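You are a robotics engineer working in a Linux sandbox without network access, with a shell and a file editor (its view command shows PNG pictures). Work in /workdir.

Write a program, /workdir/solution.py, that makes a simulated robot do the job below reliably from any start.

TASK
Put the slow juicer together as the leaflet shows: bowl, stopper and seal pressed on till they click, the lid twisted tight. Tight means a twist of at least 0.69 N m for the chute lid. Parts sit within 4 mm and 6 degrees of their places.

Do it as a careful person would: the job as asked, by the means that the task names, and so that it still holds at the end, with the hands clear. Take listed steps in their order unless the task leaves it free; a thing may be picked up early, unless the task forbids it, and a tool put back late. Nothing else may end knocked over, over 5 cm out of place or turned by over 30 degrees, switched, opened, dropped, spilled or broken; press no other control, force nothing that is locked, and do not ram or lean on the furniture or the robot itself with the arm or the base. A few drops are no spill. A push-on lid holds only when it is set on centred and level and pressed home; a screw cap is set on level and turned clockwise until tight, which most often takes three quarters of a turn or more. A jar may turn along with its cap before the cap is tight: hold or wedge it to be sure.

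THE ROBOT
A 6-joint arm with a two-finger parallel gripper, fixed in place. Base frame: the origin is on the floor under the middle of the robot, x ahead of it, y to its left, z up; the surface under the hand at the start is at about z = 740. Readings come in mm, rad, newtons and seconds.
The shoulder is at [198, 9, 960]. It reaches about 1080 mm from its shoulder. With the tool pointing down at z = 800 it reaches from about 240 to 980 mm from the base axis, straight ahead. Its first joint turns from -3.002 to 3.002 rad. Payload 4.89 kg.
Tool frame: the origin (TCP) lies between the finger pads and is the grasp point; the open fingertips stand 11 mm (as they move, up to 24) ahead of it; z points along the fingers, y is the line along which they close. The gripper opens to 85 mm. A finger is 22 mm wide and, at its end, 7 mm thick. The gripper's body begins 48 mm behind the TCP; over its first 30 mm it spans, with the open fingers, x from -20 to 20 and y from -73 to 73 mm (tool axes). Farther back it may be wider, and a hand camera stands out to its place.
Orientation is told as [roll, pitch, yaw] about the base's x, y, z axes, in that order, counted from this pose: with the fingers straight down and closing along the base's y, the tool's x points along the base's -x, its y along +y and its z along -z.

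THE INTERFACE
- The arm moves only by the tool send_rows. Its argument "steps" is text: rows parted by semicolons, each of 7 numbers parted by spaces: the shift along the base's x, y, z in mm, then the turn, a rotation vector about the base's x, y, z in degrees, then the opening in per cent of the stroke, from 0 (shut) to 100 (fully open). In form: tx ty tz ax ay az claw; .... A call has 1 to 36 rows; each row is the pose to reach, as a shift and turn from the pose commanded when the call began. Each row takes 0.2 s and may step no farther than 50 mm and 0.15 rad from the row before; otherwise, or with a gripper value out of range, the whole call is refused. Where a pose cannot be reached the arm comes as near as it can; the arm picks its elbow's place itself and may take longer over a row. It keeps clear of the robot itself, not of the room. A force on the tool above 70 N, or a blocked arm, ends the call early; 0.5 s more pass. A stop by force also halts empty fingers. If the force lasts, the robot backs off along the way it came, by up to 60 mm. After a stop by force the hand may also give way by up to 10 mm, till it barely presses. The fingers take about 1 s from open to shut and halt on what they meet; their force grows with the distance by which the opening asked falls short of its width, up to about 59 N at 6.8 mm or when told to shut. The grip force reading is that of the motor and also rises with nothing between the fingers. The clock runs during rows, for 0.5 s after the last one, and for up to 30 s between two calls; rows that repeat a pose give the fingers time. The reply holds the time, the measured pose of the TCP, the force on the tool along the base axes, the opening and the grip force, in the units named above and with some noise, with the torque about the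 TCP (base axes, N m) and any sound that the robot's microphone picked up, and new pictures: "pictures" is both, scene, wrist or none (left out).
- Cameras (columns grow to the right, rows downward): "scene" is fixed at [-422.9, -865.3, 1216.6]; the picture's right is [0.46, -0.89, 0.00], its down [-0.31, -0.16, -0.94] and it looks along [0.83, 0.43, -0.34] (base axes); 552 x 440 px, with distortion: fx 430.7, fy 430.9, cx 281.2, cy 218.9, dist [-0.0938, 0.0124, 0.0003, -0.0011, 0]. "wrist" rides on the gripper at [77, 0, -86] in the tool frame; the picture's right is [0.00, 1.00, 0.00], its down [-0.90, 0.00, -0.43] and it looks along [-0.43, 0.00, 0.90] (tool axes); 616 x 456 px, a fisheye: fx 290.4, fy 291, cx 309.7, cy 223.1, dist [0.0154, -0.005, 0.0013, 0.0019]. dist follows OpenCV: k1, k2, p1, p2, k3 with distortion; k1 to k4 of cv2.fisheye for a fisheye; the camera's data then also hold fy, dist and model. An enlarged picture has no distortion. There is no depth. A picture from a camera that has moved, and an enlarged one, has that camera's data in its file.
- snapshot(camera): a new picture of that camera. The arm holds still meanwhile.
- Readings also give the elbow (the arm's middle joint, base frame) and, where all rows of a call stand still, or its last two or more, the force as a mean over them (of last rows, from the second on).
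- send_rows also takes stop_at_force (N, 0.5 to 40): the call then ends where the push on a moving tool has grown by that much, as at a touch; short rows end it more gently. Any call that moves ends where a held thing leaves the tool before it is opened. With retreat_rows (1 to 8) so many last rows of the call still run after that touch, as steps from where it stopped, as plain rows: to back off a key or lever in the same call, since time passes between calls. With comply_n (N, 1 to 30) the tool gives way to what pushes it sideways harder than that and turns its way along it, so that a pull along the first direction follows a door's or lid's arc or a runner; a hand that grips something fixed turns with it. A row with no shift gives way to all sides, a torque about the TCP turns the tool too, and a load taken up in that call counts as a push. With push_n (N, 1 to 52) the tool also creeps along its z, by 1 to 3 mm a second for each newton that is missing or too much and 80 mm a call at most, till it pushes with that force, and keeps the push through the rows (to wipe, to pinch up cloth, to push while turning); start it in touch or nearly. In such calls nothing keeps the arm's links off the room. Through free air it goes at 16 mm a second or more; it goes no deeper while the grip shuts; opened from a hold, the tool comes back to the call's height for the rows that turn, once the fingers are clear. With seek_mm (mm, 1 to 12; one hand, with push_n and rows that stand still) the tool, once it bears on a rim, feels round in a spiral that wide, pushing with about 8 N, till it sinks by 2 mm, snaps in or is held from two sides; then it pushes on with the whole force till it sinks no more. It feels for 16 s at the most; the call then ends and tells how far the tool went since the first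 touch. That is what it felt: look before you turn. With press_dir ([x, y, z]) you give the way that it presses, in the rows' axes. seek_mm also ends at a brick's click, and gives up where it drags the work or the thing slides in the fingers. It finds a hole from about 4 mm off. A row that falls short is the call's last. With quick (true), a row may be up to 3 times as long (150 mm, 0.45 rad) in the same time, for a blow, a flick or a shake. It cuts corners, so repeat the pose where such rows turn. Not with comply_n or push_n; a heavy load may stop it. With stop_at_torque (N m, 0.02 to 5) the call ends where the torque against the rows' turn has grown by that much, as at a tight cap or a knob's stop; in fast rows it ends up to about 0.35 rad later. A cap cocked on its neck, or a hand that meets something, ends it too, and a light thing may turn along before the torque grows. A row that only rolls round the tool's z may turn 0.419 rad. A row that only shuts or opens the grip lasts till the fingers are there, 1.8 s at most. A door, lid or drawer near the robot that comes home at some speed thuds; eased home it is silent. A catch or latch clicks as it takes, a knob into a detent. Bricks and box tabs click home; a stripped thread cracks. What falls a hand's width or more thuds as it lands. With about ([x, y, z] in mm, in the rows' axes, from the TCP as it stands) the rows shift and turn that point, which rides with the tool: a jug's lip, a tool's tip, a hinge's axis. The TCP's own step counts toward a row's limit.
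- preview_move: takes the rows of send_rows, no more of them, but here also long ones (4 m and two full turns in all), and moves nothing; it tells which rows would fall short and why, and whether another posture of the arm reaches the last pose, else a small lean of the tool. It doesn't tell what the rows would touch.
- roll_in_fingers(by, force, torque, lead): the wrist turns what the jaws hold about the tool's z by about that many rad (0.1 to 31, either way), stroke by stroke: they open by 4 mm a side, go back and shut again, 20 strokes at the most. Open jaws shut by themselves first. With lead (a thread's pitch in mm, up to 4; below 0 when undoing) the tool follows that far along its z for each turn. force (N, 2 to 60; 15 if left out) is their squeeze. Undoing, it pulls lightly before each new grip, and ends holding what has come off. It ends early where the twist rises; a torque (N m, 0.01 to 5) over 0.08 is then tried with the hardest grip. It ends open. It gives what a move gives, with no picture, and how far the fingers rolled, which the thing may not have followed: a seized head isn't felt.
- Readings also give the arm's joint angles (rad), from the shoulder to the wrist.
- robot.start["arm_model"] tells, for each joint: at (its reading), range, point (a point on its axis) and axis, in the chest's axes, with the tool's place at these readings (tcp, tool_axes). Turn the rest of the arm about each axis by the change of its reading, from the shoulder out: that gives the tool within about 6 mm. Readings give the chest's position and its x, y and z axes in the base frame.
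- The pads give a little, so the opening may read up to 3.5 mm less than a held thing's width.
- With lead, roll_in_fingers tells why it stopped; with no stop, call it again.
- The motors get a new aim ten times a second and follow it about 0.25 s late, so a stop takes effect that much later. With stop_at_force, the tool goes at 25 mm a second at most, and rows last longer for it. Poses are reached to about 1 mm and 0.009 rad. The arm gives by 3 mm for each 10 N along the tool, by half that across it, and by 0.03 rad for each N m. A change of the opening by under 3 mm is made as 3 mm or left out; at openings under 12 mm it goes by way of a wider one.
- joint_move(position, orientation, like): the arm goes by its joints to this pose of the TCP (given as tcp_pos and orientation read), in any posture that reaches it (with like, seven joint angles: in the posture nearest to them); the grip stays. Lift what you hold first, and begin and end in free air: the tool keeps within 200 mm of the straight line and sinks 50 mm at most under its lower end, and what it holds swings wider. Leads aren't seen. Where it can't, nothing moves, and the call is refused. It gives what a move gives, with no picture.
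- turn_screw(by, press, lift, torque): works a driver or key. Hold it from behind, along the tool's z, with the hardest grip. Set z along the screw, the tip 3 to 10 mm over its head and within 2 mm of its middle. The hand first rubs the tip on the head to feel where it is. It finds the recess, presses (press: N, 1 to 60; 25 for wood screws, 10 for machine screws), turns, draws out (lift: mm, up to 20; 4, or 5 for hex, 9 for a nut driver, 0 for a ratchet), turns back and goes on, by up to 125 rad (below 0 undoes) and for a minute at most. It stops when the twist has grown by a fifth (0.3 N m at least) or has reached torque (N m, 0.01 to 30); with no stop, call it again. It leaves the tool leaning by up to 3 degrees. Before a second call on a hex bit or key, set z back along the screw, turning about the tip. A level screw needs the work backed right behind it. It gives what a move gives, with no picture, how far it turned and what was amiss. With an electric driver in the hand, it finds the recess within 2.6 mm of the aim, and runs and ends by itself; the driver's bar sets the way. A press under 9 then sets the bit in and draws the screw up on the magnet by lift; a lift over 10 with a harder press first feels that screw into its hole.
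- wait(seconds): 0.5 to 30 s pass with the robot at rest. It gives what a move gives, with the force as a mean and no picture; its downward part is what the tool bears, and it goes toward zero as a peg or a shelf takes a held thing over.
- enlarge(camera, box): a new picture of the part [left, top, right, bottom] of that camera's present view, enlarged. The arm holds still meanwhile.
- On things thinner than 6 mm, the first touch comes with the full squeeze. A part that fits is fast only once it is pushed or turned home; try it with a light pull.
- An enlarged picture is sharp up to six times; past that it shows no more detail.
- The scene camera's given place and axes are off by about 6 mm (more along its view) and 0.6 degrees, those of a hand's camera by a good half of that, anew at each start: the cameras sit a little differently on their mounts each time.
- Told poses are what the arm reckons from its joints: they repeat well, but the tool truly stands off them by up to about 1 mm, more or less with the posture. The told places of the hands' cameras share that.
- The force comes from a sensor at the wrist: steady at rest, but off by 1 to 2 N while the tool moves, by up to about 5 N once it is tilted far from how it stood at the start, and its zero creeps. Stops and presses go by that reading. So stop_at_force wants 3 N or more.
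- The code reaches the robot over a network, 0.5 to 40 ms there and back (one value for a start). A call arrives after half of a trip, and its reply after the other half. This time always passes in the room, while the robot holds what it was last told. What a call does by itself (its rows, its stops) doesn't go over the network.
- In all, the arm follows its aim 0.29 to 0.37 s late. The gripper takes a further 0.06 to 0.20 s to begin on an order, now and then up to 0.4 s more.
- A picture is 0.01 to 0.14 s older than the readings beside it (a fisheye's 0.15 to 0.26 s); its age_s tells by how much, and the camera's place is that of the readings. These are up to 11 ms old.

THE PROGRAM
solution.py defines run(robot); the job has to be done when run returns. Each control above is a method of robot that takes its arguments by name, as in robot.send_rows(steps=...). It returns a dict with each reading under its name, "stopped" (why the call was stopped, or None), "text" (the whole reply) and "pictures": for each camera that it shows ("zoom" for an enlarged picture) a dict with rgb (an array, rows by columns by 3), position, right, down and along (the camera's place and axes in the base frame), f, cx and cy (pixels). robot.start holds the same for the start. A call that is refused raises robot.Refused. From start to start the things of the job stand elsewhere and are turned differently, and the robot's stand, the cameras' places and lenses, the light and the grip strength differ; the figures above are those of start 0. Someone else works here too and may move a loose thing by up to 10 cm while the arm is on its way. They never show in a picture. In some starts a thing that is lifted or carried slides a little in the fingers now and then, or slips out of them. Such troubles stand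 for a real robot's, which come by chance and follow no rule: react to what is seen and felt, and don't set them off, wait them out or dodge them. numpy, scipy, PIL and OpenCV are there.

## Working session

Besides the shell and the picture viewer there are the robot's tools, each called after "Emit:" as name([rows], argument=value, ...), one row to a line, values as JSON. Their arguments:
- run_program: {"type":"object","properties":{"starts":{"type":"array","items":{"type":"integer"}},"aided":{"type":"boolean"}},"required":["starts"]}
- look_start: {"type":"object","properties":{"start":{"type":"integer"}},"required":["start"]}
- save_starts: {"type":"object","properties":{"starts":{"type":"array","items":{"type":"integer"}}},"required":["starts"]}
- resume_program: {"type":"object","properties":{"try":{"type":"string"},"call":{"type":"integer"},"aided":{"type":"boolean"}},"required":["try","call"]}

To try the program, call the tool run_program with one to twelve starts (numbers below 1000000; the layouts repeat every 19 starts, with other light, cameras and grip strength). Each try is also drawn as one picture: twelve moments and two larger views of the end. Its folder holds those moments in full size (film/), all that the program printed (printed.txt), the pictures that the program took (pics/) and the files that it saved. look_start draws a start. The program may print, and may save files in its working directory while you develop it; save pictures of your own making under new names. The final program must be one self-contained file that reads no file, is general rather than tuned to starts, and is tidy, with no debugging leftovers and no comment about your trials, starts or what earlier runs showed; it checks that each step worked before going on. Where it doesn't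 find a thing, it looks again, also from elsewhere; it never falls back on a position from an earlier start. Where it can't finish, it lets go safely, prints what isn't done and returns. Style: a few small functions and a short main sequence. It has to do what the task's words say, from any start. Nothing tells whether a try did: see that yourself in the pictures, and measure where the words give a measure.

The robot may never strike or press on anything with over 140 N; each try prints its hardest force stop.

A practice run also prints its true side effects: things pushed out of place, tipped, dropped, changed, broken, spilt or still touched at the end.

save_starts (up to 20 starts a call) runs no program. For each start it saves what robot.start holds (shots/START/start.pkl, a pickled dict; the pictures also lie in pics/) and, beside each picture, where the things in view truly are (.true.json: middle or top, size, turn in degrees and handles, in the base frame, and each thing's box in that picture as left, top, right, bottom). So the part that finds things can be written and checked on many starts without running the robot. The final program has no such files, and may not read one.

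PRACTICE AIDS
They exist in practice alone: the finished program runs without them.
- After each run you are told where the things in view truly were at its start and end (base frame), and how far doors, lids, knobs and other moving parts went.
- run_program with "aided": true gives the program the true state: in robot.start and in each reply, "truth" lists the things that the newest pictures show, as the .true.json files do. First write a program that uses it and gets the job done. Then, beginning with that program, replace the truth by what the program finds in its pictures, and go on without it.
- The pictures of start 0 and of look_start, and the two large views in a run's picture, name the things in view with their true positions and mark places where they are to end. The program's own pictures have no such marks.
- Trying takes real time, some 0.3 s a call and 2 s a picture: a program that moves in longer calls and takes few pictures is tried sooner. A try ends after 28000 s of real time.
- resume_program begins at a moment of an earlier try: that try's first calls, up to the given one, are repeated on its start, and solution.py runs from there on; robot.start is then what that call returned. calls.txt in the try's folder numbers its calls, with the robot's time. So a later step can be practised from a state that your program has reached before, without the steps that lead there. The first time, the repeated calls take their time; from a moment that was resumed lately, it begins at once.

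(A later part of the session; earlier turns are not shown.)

```bash
cd /workdir; cat src/1_vision.py src/2_arm.py
```

```text
"""Assembles the slow juicer in the order of its leaflet.

Every part is found, and measured again in the fingers, by fitting its known
outline to enlarged pictures of the hand camera. Lengths are in mm, angles in
degrees, poses are 4 x 4 matrices.
"""
import itertools
from collections import namedtuple
from contextlib import suppress
from dataclasses import dataclass

import cv2
import numpy as np
from scipy.optimize import least_squares
from scipy.spatial.transform import Rotation

TABLE = 740.0
X, Y, Z = np.eye(3)


# ---------------------------------------------------------------- geometry

def shift(x=0.0, y=0.0, z=0.0):
    pose = np.eye(4)
    pose[:3, 3] = x, y, z
    return pose


def turn(vector):
    """The pose that turns by a rotation vector given in degrees."""
    pose = np.eye(4)
    pose[:3, :3] = cv2.Rodrigues(np.radians(np.asarray(vector, float)))[0]
    return pose


def turn_of(pose):
    return Rotation.from_matrix(pose[:3, :3]).as_rotvec(degrees=True)


def nudge(six):
    return shift(*six[:3]) @ turn(six[3:])


def raised(pose, height):
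    return shift(z=height) @ pose


def backed(tool, distance):
    """The tool's pose drawn back along its fingers."""
    return tool @ shift(z=-distance)


def carry(pose, points):
    return points @ pose[:3, :3].T + pose[:3, 3]


def unit(vectors):
    return vectors / (np.linalg.norm(vectors, axis=-1, keepdims=True) + 1e-9)


def heading(vector):
    return np.degrees(np.arctan2(vector[1], vector[0]))


def angle_between(a, b):
    return np.degrees(np.arccos(np.clip(unit(a) @ unit(b), -1, 1)))


def tilt_of(pose):
    return angle_between(pose[:3, 2], Z)


def wrap(angle):
    return (angle + 180) % 360 - 180


def grid(*axes):
    return np.stack(np.meshgrid(*axes, indexing="ij"), -1).reshape(-1, len(axes))


def span(half, step):
    return np.arange(-int(half / step), int(half / step) + 1) * step


inv, norm = np.linalg.inv, np.linalg.norm


# ------------------------------------------------------------------ shapes

def ring(radius, z, x=0.0, y=0.0, arc=(0, 360)):
    """Points on a level circle, each with its tangent (n x 6)."""
    count = max(8, int((20 + radius) * (arc[1] - arc[0]) / 360))
    a = np.radians(np.linspace(*arc, count, endpoint=False) + 1)
    return np.c_[x + radius * np.cos(a), y + radius * np.sin(a), z + 0 * a,
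                 -np.sin(a), np.cos(a), 0 * a]


def line(a, b, step=3.0):
    """Points on a straight edge, each with its tangent (n x 6)."""
    a, b = np.array(a, float), np.array(b, float)
    count = max(2, int(norm(b - a) / step))
    steps = (np.arange(count)[:, None] + 0.5) / count
    return np.c_[a + steps * (b - a), np.tile(unit(b - a), (count, 1))]


class Shape:
    """A turned body, given as coloured (radius, height) outlines, with further edges."""

    def __init__(self, *outlines, extra=()):
        self.solid = np.zeros((700, 300), np.uint8)
        self.walls, self.sides, self.patches, corners = [], [], {}, {}
        for colour, numbers in outlines:
            outline = np.reshape(numbers, (-1, 2)).astype(float)
            if colour != "clear":
                cv2.fillPoly(self.solid, [np.int32(outline * 4 + [0, 8])], 1)
            for before, a, b in zip(np.roll(outline, 1, axis=0), outline, np.roll(outline, -1, axis=0)):
                self.walls.append((a, b))
                if a[0] > 0 and angle_between(a - before, b - a) > 35:
                    corners[tuple(a)] = ring(*a)
                if abs(b[1] - a[1]) > 5 and min(a[0], b[0]) > 0:
                    self.sides.append((a, b))
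                if norm(b - a) > 3.5 and max(a[0], b[0]) > 0:
                    self.patches[colour] = np.vstack([*self.patches.get(colour, []), *ring(*(a + b) / 2)[::3, :3]])
        self.solid = cv2.erode(self.solid, np.ones((3, 3), np.uint8))
        self.round = Shape(*outlines) if len(extra) else self
        self.rims = np.vstack([*corners.values(), *extra])
        self.radius, self.height = np.max(self.walls, axis=(0, 1))
        outer = np.vstack([np.linspace(a, b, 2 + int(b[1] - a[1]) // 25) for a, b in self.walls if b[1] > a[1]])
        self.hull = np.vstack([*(ring(*point) for point in np.unique(outer, axis=0)), *extra])[::4, :3]

    def centre(self):
        """The height of its centre of mass."""
        a, b = np.transpose(self.walls, (1, 0, 2))
        r, z = ((a + b) / 2).T
        return np.average(z, weights=r * r * (b - a)[:, 1])

    def on_edge(self, tilt):
        """Its pose on a table at this tilt, with its middle over the origin."""
        sine, cosine = np.sin(np.radians(tilt)), np.cos(np.radians(tilt))
        return shift(-self.height / 2 * sine, 0, np.max(np.dot(self.walls, [sine, -cosine]))) @ turn(tilt * Y)

    def falls_on(self, tilt):
        """Whether it topples on toward upright when it is let go at about this tilt."""
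        heights = [carry(self.on_edge(tilt + more), self.centre() * Z)[2] for more in (-4, 0, 4, 8)]
        return (np.diff(heights) > 0).all()

    def rests(self):
        """The poses in which it can rest on a table, from upright to upside down."""
        corners, centre, tilts = np.array(self.walls)[:, 0], np.array([0, self.centre()]), set()
        outline = cv2.convexHull(np.float32([*corners, *corners * [-1, 1]]))[:, 0]
        for a, b in zip(outline, np.roll(outline, -1, axis=0)):
            if b[1] >= a[1] and 1.5 < (centre - a) @ unit(b - a) < norm(b - a) - 1.5:
                tilts.add(abs(heading(b - a)))
        return [self.on_edge(tilt) for tilt in sorted(tilts)]

    def inside(self, points):
        """Which points, given in the shape's frame, lie in its opaque matter."""
        rows = np.clip(points[..., 2] * 4 + 8, 0, 699).astype(int)
        cols = np.clip(np.hypot(points[..., 0], points[..., 1]) * 4, 0, 299).astype(int)
        return self.solid[rows, cols] > 0

    def distance(self, points):
        """How far these points are from its surface; below 0 inside it."""
        a, b = np.transpose(self.walls, (1, 0, 2))
        offset = np.c_[np.hypot(points[:, 0], points[:, 1]), points[:, 2]][:, None] - a
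        share = np.clip((offset * (b - a)).sum(-1) / ((b - a) ** 2).sum(-1), 0, 1)
        apart = norm(offset - share[..., None] * (b - a), axis=-1)[:, a[:, 0] + b[:, 0] > 0].min(axis=1)
        return np.where(self.inside(points), -apart, apart)

    def shows(self, points, eye):
        """Which of these points the body does not hide from the eye."""
        depth = np.geomspace(0.6, norm(points, axis=1).max(initial=0) + self.radius + self.height, 130)
        return ~self.inside(points[:, None] + unit(eye - points)[:, None] * depth[:, None]).any(axis=1)

    def edges(self, eye):
        """The rims and silhouettes that are seen from the eye."""
        found = [self.rims]
        for (r0, z0), (r1, z1) in self.sides:
            cosine = (r0 + (r1 - r0) / (z1 - z0) * (eye[2] - z0)) / (np.hypot(*eye[:2]) + 1e-6)
            for sign in (1, -1) if abs(cosine) < 0.9 else ():
                a = np.arctan2(eye[1], eye[0]) + sign * np.arccos(cosine)
                way = np.array([np.cos(a), np.sin(a), 0])
                found.append(line(r0 * way + z0 * Z, r1 * way + z1 * Z))
        found = np.vstack(found)
        return found[self.shows(found[:, :3], eye)]


def mat_rings():
    for s, radius in itertools.product((1, -1), (35.85, 37.9)):
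        yield ring(radius, 12.9, s * 100.9, arc=(-90 * s - 30, -90 * s + 210))


def mat_edges():
    yield from mat_rings()
    for s in (1, -1):
        for t in (1, -1):
            start = {(1, 1): 0, (-1, 1): 90, (-1, -1): 180, (1, -1): 270}[s, t]
            yield ring(40, 6, s * 103, t * 20, arc=(start, start + 90))
            yield line((s * 20, t * 60, 6), (s * 103, t * 60, 6))
        yield line((s * 143, -20, 6), (s * 143, 20, 6))


def bowl_edges():
    yield from (ring(11.45, 25.3, 84.7), ring(8.55, 25.3, 84.7), line((-96.3, -14, 16.3), (-96.3, 14, 16.3)))
    for s in (1, -1):
        yield line((-94, s * 16.45, 16.3), (-58, s * 16.45, 16.3))
        yield line((58, s * 10.85, 8.6), (76, s * 10.85, 8.6))


def auger_edges():
    t = np.linspace(0, 1, 50)
    for start, (r0, r1, bulge, z0, z1) in itertools.product(
            (0, 180), ((29.5, 18, 5.5, 3.9, 40.6), (25.8, 13.45, 8.8, 8.5, 44.2))):
        radius, a = r0 + (r1 - r0) * t + bulge * t * (1 - t), np.radians(start + 457 * t)
        points = np.c_[radius * np.cos(a), radius * np.sin(a), z0 + (z1 - z0) * t]
        yield np.c_[points, unit(np.gradient(points, axis=0))]
    for start, (angle, r0, r1, z) in itertools.product((0, 180), ((96, 14.2, 18, 43.8), (-1, 26.2, 29.3, 5))):
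        way = turn((start + angle) * Z)[:3, 0]
        yield line(r0 * way + z * Z, r1 * way + z * Z, 0.35)


MOTOR_BODY = [("red", [0, 8, 57.9, 8, 51, 90, 55.9, 108, 0, 108]),
              ("dark", [0, 108, 55.9, 108, 55.9, 114, 19.5, 114, 19.5, 118, 17, 120.8, 0, 120.8])]
SHAPES = {
    "body": Shape(*MOTOR_BODY),
    "motor": Shape(*MOTOR_BODY, extra=list(mat_rings())),
    "mat": Shape(*MOTOR_BODY, extra=list(mat_edges())),
    "cup": Shape(("dark", [0, 0, 32.6, 0, 33.75, 70, 30.7, 70, 29.7, 4.5, 0, 4.5])),
    "beaker": Shape(("clear", [0, 0, 32.7, 0, 32.8, 4.4, 0, 4.4]),
                    ("clear", [29.7, 4.4, 32.8, 4.4, 33.75, 70, 30.7, 70])),
    "sieve": Shape(("green", [24.5, 0, 26.9, 0, 29.5, 14, 34.8, 14, 34.8, 28, 31.75, 28, 31.75, 18,
                              26.8, 14, 24.5, 3]), ("white", [0, 0, 24.5, 0, 24.5, 3, 0, 3])),
    "bowl": Shape(("dark", [20.1, 0, 55.9, 0, 55.9, 6, 20.1, 6]),
                  ("clear", [52.9, 6, 55.9, 6, 55.3, 51.1, 53.7, 51.1]), extra=list(bowl_edges())),
    "seal": Shape(("white", [7.1, 0, 23.85, 0, 23.85, 3, 12.95, 3, 12.95, 13.9, 7.1, 13.9])),
    "stopper": Shape(("green", [0, 0, 5, 0, 6.5, 2.3, 6.5, 14, 10.93, 14, 10.93, 26.8, 10.3, 28, 0, 28])),
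    "frame": Shape(("dark", [46.1, 52, 51.4, 52, 51.4, 59.8, 47.1, 59.8]),
                   ("dark", [43.6, 0, 51.4, 0, 51.4, 6, 43.6, 6])),
    "basket": Shape(("brown", [41.5, 56.3, 44.6, 56.3, 44.6, 73, 41.5, 73]),
                    ("dark", [32.7, 5.5, 35.5, 5.5, 44.6, 56.3, 41.5, 56.3]),
                    ("brown", [24.5, 0, 34.6, 0, 35.5, 5.5, 24.5, 5.5])),
    "auger": Shape(("brown", [0, 0, 25.6, 0, 25.3, 11, 22.8, 22, 18.8, 33, 13.9, 44, 0, 44]),
                   ("brown", [0, 44, 6.9, 44, 6.65, 59.2, 0, 59.2]), extra=list(auger_edges())),
    "lid": Shape(("dark", [56.8, 0, 60.2, 0, 60.2, 7.4, 56.8, 7.4]),
                 ("clear", [56.8, 7.4, 60.2, 7.4, 60, 40, 57.9, 44, 22, 44, 22, 96, 18.9, 97, 18.9, 40,
                            56.8, 40])),
    "hopper": Shape(("red", [23, 0, 26, 0, 26, 14, 29, 15, 45.65, 34.1, 45.65, 44, 42.55, 44,
                             42.55, 34.3, 24.85, 16.2, 19.2, 16.2, 19.2, 12, 23, 12])),
    "pusher": Shape(("dark", [0, 0, 17.7, 0, 17.7, 50, 23.35, 50, 23.35, 53.8, 10.95, 53.8, 10.95, 77,
                              13.85, 79.6, 13.8, 87.5, 0, 87.5])),
}


# ---------------------------------------------------------------- pictures

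def camera_pose(picture):
    pose = shift(*picture["position"])
    pose[:3, :3] = Rotation.from_matrix(
        np.c_[picture["right"], picture["down"], picture["along"]]).as_matrix()
    return pose


def to_pixels(lens, points):
    """Projects points given in the camera's frame."""
    xy, z = points[..., :2], points[..., 2:]
    if lens.get("model") == "fisheye":
        r = norm(xy, axis=-1, keepdims=True) + 1e-6
        a = np.arctan2(r, z)
        xy = xy / r * a * np.polyval([*lens["dist"][::-1], 1], a * a)
    else:
        xy = xy / np.maximum(z, 1)
        if lens.get("model") == "radial":
            r2 = np.minimum((xy * xy).sum(-1, keepdims=True), 2)
            xy = xy * (1 + lens["dist"][0] * r2 + lens["dist"][1] * r2 * r2)
    return xy * [lens["f"], lens.get("fy", lens["f"])] + [lens["cx"], lens["cy"]]


def sample(image, pixels, border=cv2.BORDER_CONSTANT):
    where = np.ascontiguousarray(pixels, np.float32)
    return np.concatenate([cv2.remap(image, where[i:i + 30000], None, cv2.INTER_LINEAR,
                                     borderMode=border) for i in range(0, len(where), 30000)])


class View:
    """A picture with its camera; `hand` is the tool's pose and opening at that time."""

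    def __init__(self, picture, pose, hand=None):
        self.lens, self.pose, self.hand = picture, pose, hand
        self.blurred, self.masks, self.screens = {}, {}, []
        self.size = np.array(picture["rgb"].shape[1::-1])
        self.tone = cv2.GaussianBlur(np.sqrt(picture["rgb"].astype(np.float32)), (0, 0), 1.1)
        dx, dy = (cv2.Sobel(self.tone, -1, i, 1 - i) / 8 for i in (1, 0))
        power = (dx * dx + dy * dy).sum(-1)
        self.noise = max(np.sqrt(np.percentile(power, 40)), 0.015)
        self.slant = np.dstack([(dx * dx - dy * dy).sum(-1), 2 * (dx * dy).sum(-1)])
        self.slant /= (power + np.float32(3 * self.noise) ** 2)[..., None]

    def pixels(self, points):
        return to_pixels(self.lens, carry(inv(self.pose), points))

    def spread(self, points, poses):
        """The pixels of a shape's points for each of its poses."""
        local = (inv(self.pose) @ poses).astype(np.float32)
        turned = points.astype(np.float32) @ local[:, :3, :3].transpose(0, 2, 1)
        return to_pixels(self.lens, turned + local[:, None, :3, 3])

    def scale(self, point):
        """Pixels to the mm at this point."""
        return self.lens["f"] / norm(point - self.pose[:3, 3])

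    def shows(self, points):
        """Which points lie inside the picture and not behind the hand or a screening part."""
        pixels = self.pixels(points)
        inside = ((pixels > 3) & (pixels < self.size - 4)).all(axis=1)
        for shape, pose in self.screens:
            inside &= shape.shows(carry(inv(pose), points), carry(inv(pose), self.pose[:3, 3]))
        if self.hand is None:
            return inside
        tool, width = self.hand
        steps = np.linspace(0, 1, 40)[:, None, None]
        eye, ends = carry(inv(tool), self.pose[:3, 3]), carry(inv(tool), points)
        ends = eye + (ends - eye) * np.minimum(1, 115 / np.maximum(ends[:, 2:] - eye[2], 1))
        x, y, z = np.abs(eye + steps * (ends - eye) + 200 * Z).transpose(2, 0, 1)
        back = 200 + tip_reach(width) - z
        outward = y - width / 2
        finger = (back > -2) & (x < 13) & (outward > -1) & (outward < 10 + 0.8 * back)
        links = (back > 36) & (x < 21) & (outward > -1) & (y < 75)
        return inside & ~(finger | links | ((z < 150) & (x < 22) & (y < 75))).any(axis=0)

    def edges(self, shape, pose):
        edges = shape.edges(carry(inv(pose), self.pose[:3, 3]))
        return edges[self.shows(carry(pose, edges[:, :3]))]

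    def normals(self, edges, pose):
        pixels = self.pixels(carry(pose, edges[:, :3]))
        along = unit(self.pixels(carry(pose, edges[:, :3] + 0.1 * edges[:, 3:])) - pixels)
        return pixels, along[:, ::-1] * [-1, 1]
< truncated lines 338-453 >
...ws)
    return model(fit_edges(views, shape, model, 6, reaches))[0]


# ------------------------------------------------------- the arm and the room

DOWN = turn(180 * Y)
SHOULDER = np.array([60.0, 0.0, 960.0])
UPPER_ARM, FOREARM, WRIST_SIDE, WRIST_LINK, WRIST_TO_TCP = 425, 392, 134, 100, 242
STROKE = 85.0
FINGER_BALLS = 24


def arm_posture(tools):
    """For tool poses: the margin to the arm's limits, its last joint's angle, balls round its links."""
    ahead, along = -tools[:, :3, 0], tools[:, :3, 2]
    wrist = tools[:, :3, 3] - WRIST_TO_TCP * along
    out = wrist - SHOULDER
    radius = np.hypot(out[:, 0], out[:, 1])
    swing = np.arctan2(out[:, 1], out[:, 0]) - np.arcsin(np.minimum(1, WRIST_SIDE / radius))
    side = np.c_[-np.sin(swing), np.cos(swing), 0 * swing]
    link = unit(np.cross(along, side))
    knuckle = wrist - WRIST_LINK * link
    chord = knuckle - WRIST_SIDE * side - SHOULDER
    length = norm(chord, axis=1, keepdims=True)
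    cosine = np.clip((UPPER_ARM ** 2 + length ** 2 - FOREARM ** 2) / (2 * UPPER_ARM * length), -1, 1)
    elbow = SHOULDER + UPPER_ARM * (cosine * chord + np.sqrt(1 - cosine ** 2) * np.cross(chord, side)) / length
    roll = np.degrees(np.arctan2((np.cross(link, ahead) * along).sum(1), (link * ahead).sum(1)))
    margin = np.min([UPPER_ARM + FOREARM - 14 - length[:, 0], length[:, 0] - 230, radius - 290,
                     90 - 100 * np.abs((along * side).sum(1)), 167 - np.abs(roll),
                     3 * (np.degrees(swing) + 105), norm(chord + 200 * Z, axis=1) - 300], axis=0)
    links = [(SHOULDER + 138 * side, elbow + 138 * side, 7, 62), (elbow + 138 * side, elbow, 3, 65),
             (elbow, SHOULDER + chord, 9, 46), (SHOULDER + chord - 20 * side, knuckle, 4, 48),
             (knuckle - 20 * link, wrist, 4, 48), (wrist - 20 * along, wrist + 130 * along, 7, 42)]
    balls = [np.c_[a + (b - a) * t, np.full(len(tools), r)]
             for a, b, count, r in links for t in np.linspace(0, 1, count)]
    return margin, roll, np.stack(balls, axis=1)


def hand_balls(width):
    """Balls (x, y, z, radius) round the fingers, then the gripper and its camera, in the tool's frame."""
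    tip, half = tip_reach(width), width / 2
    balls = [(x, s * (half + 3.5), tip - back, 3.6)
             for s in (1, -1) for x in (-7.5, 0, 7.5) for back in (3.6, 11, 20, 30)]
    balls += [(82, 0, -95, 21), (55, 0, -110, 12), (-46, 0, -92, 20), (-46, 0, -112, 20), (0, 0, -70, 22)]
    for s in (1, -1):
        balls += [(0, s * (half + 14), tip - 48, 16), (0, s * (half / 2 + 36), tip / 2 - 56, 17),
                  (0, s * 55, -70, 18), (0, s * 25, -70, 22)]
    return np.array(balls, float)


class Room:
    """Where the juicer and the parts were last seen, and how much space that leaves."""

    def __init__(self):
        self.motor = self.wood = None
        self.parts = {}
        self.failed_grasps = []

    def gap(self, points, skip=(), floor=True):
        """Distance from each point to the nearest thing, with or without the table top."""
        gap = points[:, 2] - TABLE * floor
        if self.motor is None:
            return gap - 125
        x, y, z = carry(inv(self.motor), points).T
        walls = np.minimum(x + 408, 470 - y)
        leaflet = np.max([0.88 * (240 - y) + 0.47 * z, z - 268, -113 - x, x - 313], axis=0)
        clutter = np.maximum(540 - x, z - 340)
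        mat = np.max([np.abs(x) - 143, np.abs(y) - 60, z - 10], axis=0)
        fork = np.max([np.abs(x + 58) - 9, np.abs(y) - 24, np.abs(z - 117) - 10], axis=0)
        gap = np.min([gap, walls, leaflet, clutter, mat, fork], axis=0)
        things = [("body", self.motor), ("pusher", self.motor @ shift(z=72))]
        things += [(name, pose) for name, pose in self.parts.items() if name not in skip]
        if "bowl" in self.parts and "bowl" not in skip:
            things += [("seal", self.parts["bowl"] @ shift(x, 0, 12)) for x in (-80, 76)]
        for name, pose in things:
            shape, local = SHAPES[name], carry(inv(pose), points)
            near = norm(local - shape.height / 2 * Z, axis=1) < gap + shape.radius + shape.height / 2
            gap[near] = np.minimum(gap[near], shape.distance(local[near]))
        return gap

    def screens(self, name, spot):
        """The motor and the other parts that may hide something at this spot."""
        return [(SHAPES[other], pose) for other, pose in {"body": self.motor, **self.parts}.items()
                if other != name and norm(pose[:2, 3] - spot[:2]) < 140]

    def spaces(self, tools, balls, skip=(), leeway=0):
        """For tool poses, the space round each ball of hand and arm; very low where out of reach."""
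        margin, _, links = arm_posture(tools)
        reached = margin > -leeway
        centres = balls[:, :3] @ tools[:, :3, :3].transpose(0, 2, 1) + tools[:, None, :3, 3]
        hand = np.dstack([centres, np.tile(balls[:, 3], (len(tools), 1))])
        every = np.concatenate([hand, links], axis=1)
        spaces, every = np.full(every.shape[:2], -1000.0), every[reached]
        spaces[reached] = self.gap(every[..., :3].reshape(-1, 3), skip).reshape(every.shape[:2]) - every[..., 3]
        return spaces


def station(tool):
    """The tool's place, its lean (a level rotation vector) and its yaw, counted on as the last joint turns."""
    along = tool[:3, 2]
    lean = unit(np.cross(-Z, along)) * angle_between(-Z, along)
    yaw = heading(-(turn(-lean) @ tool)[:3, 0])
    about = heading(tool[:3, 3] - SHOULDER) - 12 - arm_posture(tool[None])[1][0]
    return np.r_[tool[:3, 3], lean[:2], about + wrap(yaw - about)]


def leg_length(a, b):
    return max(norm(b[:3] - a[:3]), 6 * norm(b[3:] - a[3:]))


def route(stations, step):
    """Poses about `step` mm apart through the stations, eased at each of them."""
    poses = []
    for a, b in zip(stations, stations[1:]):
        for t in np.linspace(0, 1, int(1.4 * leg_length(a, b) / step) + 2)[1:]:
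            at = a + (b - a) * (t - 0.4 * np.sin(2 * np.pi * t) / (2 * np.pi))
            poses.append(shift(*at[:3]) @ turn([*at[3:5], 0]) @ turn(at[5] * Z) @ DOWN)
    return np.array(poses)


def ways(start, goal):
    """Lists of stations from start to goal: the plain ways, then detours, the short and low ones first."""
    def length(way):
        return sum(map(leg_length, way, way[1:])) + 4 * max(at[2] for at in way)

    def lifted(at, height):
        return np.r_[at[:2], max(at[2], height), at[3:]]
    plain, detours, dice = [[start, goal]], [], np.random.default_rng(0)
    for height in np.arange(min(start[2], goal[2]) + 30, 1300, 30):
        for shares in (0, 1), (0.3, 1), (0.6, 1), (0, 0.7), (0, 0.4), (0.3, 0.7), (0,), (1,):
            plain.append([start, *(lifted(start + share * (goal - start), height) for share in shares), goal])
    for _ in range(400):
        via = start + dice.random() * (goal - start) + dice.normal(0, [110, 110, 50, 5, 5, 0])
        up, over = (lifted(end, end[2] + dice.exponential(50)) for end in (start, goal))
        detours.append([start, up, lifted(via, dice.uniform(900, 1250)), over, goal])
    return sorted(plain, key=length) + sorted(detours, key=length)


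class Mishap(Exception):
    """A step did not go as meant; it is tried again after a fresh look."""


@dataclass
class Load:
    """The part in the fingers."""
    name: str
    pose: np.ndarray            # in the tool's frame
    width: float                # of the fingers when it was taken
    source: np.ndarray          # where it was taken from
    view: View = None           # of how it sits in the fingers
    fit: np.ndarray = None      # of its outline to that view, in the tool's frame


class Hand:
    """Moves the tool, works the fingers and takes pictures."""

    def __init__(self, robot, room):
        self.robot, self.room = robot, room
        self.snaps = self.pops = 0
        self.read(robot.start)
        self.opening = STROKE
        self.lens = robot.start["pictures"]["wrist"]
        self.mount = inv(self.pose) @ camera_pose(self.lens)
        self.correction = np.eye(4)
        self.load = None

    def read(self, reply):
        self.reply, self.width = reply, reply["width"]
        self.snaps += str(reply.get("heard")).count("snap")
        self.pops += str(reply.get("heard")).count("pop")
        self.pose = shift(*reply["tcp_pos"])
        self.pose[:3, :3] = Rotation.from_euler("xyz", reply["orientation"]).as_matrix() @ DOWN[:3, :3]
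        return reply

    def follow(self, poses, **options):
        """Runs through the poses; tells whether it got to the end without a stop that was asked for."""
        for first in range(0, len(poses), 36):
            rows = [[*(pose[:3, 3] - self.pose[:3, 3]), *turn_of(pose @ inv(self.pose)),
                     100 * self.opening / STROKE] for pose in poses[first:first + 36]]
            text = "; ".join(" ".join(f"{value:.2f}" for value in row) for row in rows)
            stopped = self.read(self.robot.send_rows(steps=text, **options))["stopped"] or ""
            if self.load and ("left the tool" in stopped or self.width < self.load.width - 2.5):
                raise Mishap(f"the {self.let_go()} has left the fingers")
            if any("out of reach" in key for key in self.reply):
                raise Mishap("a pose is out of reach")
            if stopped and not options and "left the tool" not in stopped:
                raise Mishap("the hand has met something")
            if stopped:
                return False
        return True

    def let_go(self):
        """Notes that the held part is loose again, where the fingers last had it."""
        load, self.load = self.load, None
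        self.room.parts[load.name] = self.pose @ load.pose
        return load.name

    def glide(self, goal, step=25, **options):
        """Goes straight to the goal."""
        for _ in range(2):
            poses = route([station(self.pose), station(goal)], step)
            arrived = self.follow([*poses, poses[-1]], **options)
            if arrived or "left the tool" not in self.reply["stopped"]:
                break
        return arrived

    def settle(self, goal, point=np.zeros(3)):
        """Goes to a goal nearby and works off what this point of the tool falls short by."""
        self.glide(goal, 15)
        for leeway in np.arange(0.45, 0.9, 0.08):
            miss = carry(goal, point) - carry(self.pose, point)
            if norm(miss[:2]) < leeway:
                break
            self.follow([shift(*0.8 * miss) @ self.pose] * 2)

    def rise(self, height, step=15, **options):
        """Goes straight up, or down, from where the tool is."""
        return self.glide(raised(self.pose, height), step, **options)

    def fingers(self, opening):
        self.opening = float(np.clip(opening, 0, STROKE))
        self.follow([self.pose] * 3)

    def balls(self):
        balls = hand_balls(self.width)
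        if self.load:
            points = carry(self.load.pose, SHAPES[self.load.name].hull)
            balls = np.vstack([balls, np.c_[points, np.full(len(points), 3)]])
        return balls

    def clearance(self, way):
        """The least space that a way leaves, but for what is as tight at its two ends."""
        poses, balls = np.array([self.pose, *route(way, 25)]), self.balls()
        away = np.array([norm(poses[:, :2, 3] - end[:2], axis=1) for end in (way[0], way[-1])])
        lowest = (poses[:, 2, :3] @ balls[:, :3].T - balls[:, 3]).min(axis=1) + poses[:, 2, 3] - TABLE
        if (lowest < np.minimum(25 if self.load else 105, 2 * away.min(axis=0) - 20)).any():
            return 0
        if self.load:
            inward = carry(inv(self.room.motor), poses[:, :3, 3])[:, 1]
            if inward.min() < min(-120, inward[0], inward[-1]) - 10:
                return 0
        leeway = max(7, 3 - arm_posture(poses[:1])[0][0])
        space = self.room.spaces(poses, balls, leeway=leeway).min(axis=1)
        excused = (np.maximum(space[[0, -1]], [-40, -5])[:, None] - 3 + away / 4).min(axis=0)
        return space[space < excused].min(initial=99)

    def plan(self, goal):
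        """Stations of a short way to the goal that keeps clear of everything."""
        rated = []
        for way in ways(station(self.pose), station(goal)):
            rated.append((self.clearance(way), way))
            if rated[-1][0] >= 25:
                break
        space, way = max(rated, key=lambda found: found[0])
        if len(rated) > 125: log("tight", space, len(rated), self.pose[:3, 3], goal[:3, 3])
        if space < 6:
            raise Mishap("there is no clear way")
        return way

    def travel(self, goal):
        """Goes to the goal round whatever is in the way."""
        poses = route(self.plan(goal), 28 if self.load else 42)
        if not self.follow([*poses, poses[-1]]):
            raise Mishap("a move was cut short")

    def picture(self, points):
        """An enlarged picture that holds these points."""
        pixels = to_pixels(self.lens, carry(inv(self.pose @ self.mount), points))
        size = np.array(self.lens["rgb"].shape[1::-1])
        low = np.clip(pixels.min(axis=0) - 4, 0, size - 40)
        high = np.clip(pixels.max(axis=0) + 4, low + 39, size - 1)
        picture = self.robot.enlarge(camera="wrist", box=[int(v) for v in (*low, *high)])["pictures"]["zoom"]
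        tool = camera_pose(picture) @ inv(self.mount)
        tool[:3, 3] = self.pose[:3, 3]
        return View(picture, tool @ self.mount @ self.correction, (tool, self.width))

    def picture_round(self, centre, radius):
        across = (self.pose @ self.mount)[:3, :2]
        return self.picture(centre + radius * np.vstack([across.T, -across.T]))

    def face(self, centre, distance, yaw=None, pitch=5, unlike=None):
        """Goes where the camera has a free view of this spot, from another side than the view `unlike`."""
        yaw = heading(centre - SHOULDER) if yaw is None else yaw
        choices = grid(span(180, 20), np.arange(-45, 16, 10), [1, 1.2, 1.45, 1.8])
        sight = turn(-10 * Y)[:3, 2] * distance
        tools = np.array([shift(*centre) @ turn((yaw + a) * Z) @ turn(b * Y) @ DOWN
                          @ shift(*-(self.mount[:3, 3] + c * sight)) for a, b, c in choices])
        eyes = (tools @ self.mount)[:, :3, 3]
        rays = centre + unit(eyes - centre)[:, None] * np.linspace(100, distance, 8)[:, None]
        free = self.room.gap(rays.reshape(-1, 3)).reshape(len(tools), -1).min(axis=1)
        space = self.room.spaces(tools, self.balls()).min(axis=1)
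        cost = (np.abs(choices[:, 0]) / 8 + np.abs(choices[:, 1] - pitch) + 50 * choices[:, 2]
                + 10 * np.maximum(0, 30 - space) + 2 * np.maximum(0, 30 - free))
        if unlike:
            cost += 10 * np.maximum(0, 35 - angle_between(eyes - centre, unlike.pose[:3, 3] - centre))
        self.travel(tools[cost.argmin()])

    def look(self, centre, radius, *viewpoint):
        self.face(centre, *viewpoint)
        return self.picture_round(centre, radius)
```

```bash
cd /workdir; sed -n 335,454p src/1_vision.py; cat src/3_find.py
```

```text
        pixels = self.pixels(carry(pose, edges[:, :3]))
        along = unit(self.pixels(carry(pose, edges[:, :3] + 0.1 * edges[:, 3:])) - pixels)
        return pixels, along[:, ::-1] * [-1, 1]

    def agreement(self, edges, poses, blur):
        """For each pose, how well the picture's edges run along the shape's (up to 1)."""
        if len(edges) < 12:
            return np.zeros(len(poses))
        sigma = round(2 * blur * self.scale(poses[len(poses) // 2, :3, 3])) / 2
        if sigma not in self.blurred:
            self.blurred[sigma] = cv2.GaussianBlur(self.slant, (0, 0), sigma + 0.1)
        n = self.normals(edges, poses[len(poses) // 2])[1]
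        wanted = np.c_[n[:, 0] ** 2 - n[:, 1] ** 2, 2 * n[:, 0] * n[:, 1]]
        return (sample(self.blurred[sigma], self.spread(edges[:, :3], poses)) * wanted).sum(-1).mean(-1)

    def match(self, edges, pose, reach):
        """The picture's edge within `reach` mm of each model point: where, and how trusty."""
        pixels, normals = self.normals(edges, pose)
        scale = self.scale(carry(pose, edges[:, :3]).mean(axis=0))
        steps = span(max(2.0, reach * scale) + 1, 0.5)
        across = pixels[:, None] + steps[:, None] * normals[:, None]
        along = (normals[:, ::-1] * [-1, 1])[:, None]
        tone = sum(sample(self.tone, across + k * along, cv2.BORDER_REPLICATE) for k in (-3, -1, 1, 3))
        slope, steps = norm(tone[:, 2:] - tone[:, :-2], axis=2) / 4, steps[1:-1]
        best = (slope * (1 - 0.5 * (steps / steps[-1]) ** 2))[:, 1:-1].argmax(axis=1) + 1
        a, b, c = (slope[np.arange(len(best)), best + k] for k in (-1, 0, 1))
        offset = steps[best] + 0.25 * np.clip((c - a) / (2 * b - a - c + 1e-6), -2, 2)
        trust = (b >= np.maximum(a, c)) * b ** 2 / (b ** 2 + (4 * self.noise) ** 2)
        return pixels + offset[:, None] * normals, normals * (trust / scale)[:, None]

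    def mask(self, colour, wood):
        """Where the picture has this colour, as set against the table's wood."""
        if not self.masks:
            r, g, b = np.moveaxis(np.log((self.tone ** 2 + 2) / wood), 2, 0)
            plain = (r - b < -0.13) & (r - g > -0.42)
            self.masks = {"green": r - g < -0.42, "red": r - g > 0.4,
                          "brown": (r - b > 0.08) & (np.abs(r - g) < 0.4), "dark": plain & (g < 0),
                          "white": plain & (g > -0.1), "clear": plain & (g > -0.3)}
        return self.masks[colour].astype(np.float32)

    def colouring(self, shape, poses, wood):
        """For each pose, how well the shape's colours are found in the picture (up to 1)."""
        pose, hits = poses[len(poses) // 2], [np.zeros((len(poses), 1))]
        eye = carry(inv(pose), self.pose[:3, 3])
        for colour, points in shape.patches.items():
            points = points[shape.shows(points, eye) & self.shows(carry(pose, points))]
            points = points[::1 + len(points) * len(poses) // 600000]
            if len(points):
                hits.append(sample(self.mask(colour, wood), self.spread(points, poses)))
        return np.minimum(1.0, 0.3 + np.hstack(hits).mean(axis=1))

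    def likeness(self, shape, poses, blur, wood):
        """A quick rating of many poses that differ only by shifts."""
        edges = shape.edges(carry(inv(poses[len(poses) // 2]), self.pose[:3, 3]))
        return self.agreement(edges[::1 + len(edges) // 110], poses, blur) * self.colouring(shape, poses, wood)

    def rating(self, shape, pose, wood=None):
        """How well the shape at this pose fits the picture's edges, and its colours if the wood's is given."""
        edges = self.edges(shape, pose)
        whole = len(edges) / len(shape.edges(carry(inv(pose), self.pose[:3, 3])))
        fit = self.agreement(edges, pose[None], 0)[0] * min(1.0, whole / 0.6)
        return fit if wood is None else fit * self.colouring(shape, pose[None], wood)[0]


def tip_reach(width):
    """How far the fingertips stand ahead of the TCP at this opening."""
    return np.interp(width, [0, 22, 42, 68, 85], [23.6, 23.9, 22.2, 17, 11])


def best_of(view, shape, poses, blur):
    """Of these poses, the one that agrees best with the picture."""
    edges = view.edges(shape, poses[len(poses) // 2])
    edges = edges[::1 + len(edges) * len(poses) // 1500000]
    return poses[view.agreement(edges, poses, blur).argmax()]


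def best_turned(view, shape, pose, turns, offsets, blur):
    """The best of the pose's turns about the vertical, each shifted by each level offset."""
    upright, best = shift(*pose[:3, 3]), []
    for angle in turns:
        poses = slid(upright @ turn(angle * Z) @ inv(upright) @ pose, offsets)
        scores = view.agreement(view.edges(shape, poses[len(poses) // 2]), poses, blur)
        best.append((scores.max(), poses[scores.argmax()]))
    return max(best, key=lambda found: found[0])[1]


def slid(pose, offsets):
    """The pose shifted by each of these offsets, level ones or in space."""
    poses = np.tile(pose, (len(offsets), 1, 1))
    poses[:, :len(offsets[0]), 3] += offsets
    return poses


def fit_edges(views, shape, model, size, reaches, poses=None):
    """Fits model(x), which gives the shape's pose for each view, to the views' edges."""
    x = np.zeros(size)
    for reach in reaches:
        seen = []
        for i, (view, pose) in enumerate(zip(views, poses or model(x))):
            edges = view.edges(shape, pose)
            if len(edges) >= 12:
                seen.append((i, edges[:, :3], *view.match(edges, pose, reach)))

        def misses(x):
            trial = model(x)
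            off = np.concatenate([((views[i].pixels(carry(trial[i], points)) - found) * weight).sum(1)
                                  for i, points, found, weight in seen] + [[0]]) * 3 / reach
            return np.r_[off / (1 + off * off) ** 0.3, x]
        x, poses = least_squares(misses, x, max_nfev=15).x, None
    return x


def refine(views, shape, pose, slack, axes=None, reaches=(1.6, 0.9, 0.6, 0.6)):
    """The pose fitted closely; `slack` is its freedom along and about `axes`."""
    axes = shift(*pose[:3, 3]) if axes is None else axes
    inner = inv(axes) @ pose

    def model(x):
        return [axes @ nudge(x * slack) @ inner] * len(views)
    return model(fit_edges(views, shape, model, 6, reaches))[0]


# ---------------------------------------------------------- finding the juicer

def spot_motor(picture):
    """Roughly where the red motor with its dark top stands in the scene camera's picture."""
    view = View(picture, camera_pose(picture))
    r, g, b = np.moveaxis(view.tone ** 2 + 2, 2, 0)
    spots = grid(span(1100, 8), span(1100, 8), [TABLE])
    right, ahead = view.pose[:3, 0], unit(view.pose[:3, 2] * [1, 1, 0])

    def share(mask, offsets):
        return sample(mask.astype(np.float32), view.pixels(spots[:, None] + offsets)).mean(axis=1)
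    red = share(r > 2.3 * g, [s * right + z * Z - 25 * ahead for s in (-40, 0, 40) for z in (35, 60, 85)])
    dark = share(r < 1.4 * b, [s * right + 114 * Z for s in (-35, 35)])
    likely = spots[np.argsort(-red - dark / 2)[:150]]
    return best_of(view, SHAPES["body"], slid(shift(z=TABLE), likely[:, :2]), 3)


def fit_motor(view, rough):
    """The motor's pose in a view from above: x toward the juice side, y away from its lettering."""
    pose = best_turned(view, SHAPES["mat"], rough, np.arange(0, 180, 3), grid(span(72, 4), span(72, 4)), 3)
    pose = best_turned(view, SHAPES["mat"], pose, span(3, 0.5), grid(span(5, 1), span(5, 1)), 1)
    lettering = grid(np.r_[-110:-80, 80:100], np.r_[-54:-45], [8])

    def brightness(pose):
        return np.percentile(sample(view.tone, view.pixels(carry(pose, lettering))[None]), 90)
    return max(pose, pose @ turn(180 * Z), key=brightness)


def calibrate(views, pose):
    """Fits both the motor's pose and the camera's seat on the hand to views from all round."""
    seat_slack, pose_slack = np.array([3, 3, 3, 0.4, 0.4, 0.4]), np.array([5, 5, 0, 0, 0, 2])

    def model(x):
        seat, moved = inv(nudge(x[:6] * seat_slack)), pose @ nudge(x[6:] * pose_slack)
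        return [view.pose @ seat @ inv(view.pose) @ moved for view in views]

    def alone(view):
        offsets = grid(span(16, 1), span(16, 1))
        rough = best_of(view, SHAPES["mat"], slid(pose, offsets), 1.5)
        return refine([view], SHAPES["mat"], rough, [3, 3, 4, 0.4, 0.4, 1], reaches=(4, 3, 2, 1.5))
    first = fit_edges(views, SHAPES["mat"], model, 12, (2, 2, 1.5), [alone(view) for view in views])
    x = fit_edges(views, SHAPES["motor"], model, 12, (1.2, 0.9, 0.7), model(first))
    return nudge(x[:6] * seat_slack), pose @ nudge(x[6:] * pose_slack)


def overviews(hand):
    """Pictures to spot the motor in: the scene camera's, then the hand's from several places."""
    yield hand.robot.start["pictures"]["scene"]
    start = heading(hand.pose[:3, 3])
    for swing in (0, 25, 50, 75):
        hand.face(carry(turn((start + swing) * Z), 700 * X + TABLE * Z), 520, pitch=-15)
        for camera in ("wrist", "scene"):
            yield hand.robot.snapshot(camera=camera)["pictures"][camera]


def find_juicer(hand, room):
    """Finds the motor, and measures it and the hand's camera from all round."""
    def fits(view, pose):
        log("motor", view.agreement(view.edges(SHAPES["mat"], pose), pose[None], 0)[0], pose[:3, 3], heading(pose[:3, 0]))
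        return view.agreement(view.edges(SHAPES["mat"], pose), pose[None], 1)[0] > 0.15
    for picture in overviews(hand):
        rough = spot_motor(picture)
        with suppress(Mishap):
            view = hand.look(carry(rough, 60 * Z), 190, 400)
            pose = fit_motor(view, rough)
            log("motor1", view.agreement(view.edges(SHAPES["mat"], pose), pose[None], 1)[0], view=view, fit=("mat", pose))
            if fits(view, pose):
                break
    else:
        raise Mishap("the motor is not found")
    room.motor, views = pose, []
    for x, yaw, pitch in ((0, 0, -25), (-120, 0, 5), (120, 0, 5), (0, 80, 5), (0, 150, 5), (0, -100, -15)):
        hand.face(carry(pose, x * X + 60 * Z), 280, heading(pose[:3, 1]) + yaw, pitch)
        views.append(hand.picture(carry(pose, SHAPES["motor"].hull)))
    hand.correction, room.motor = calibrate(views, pose)
```

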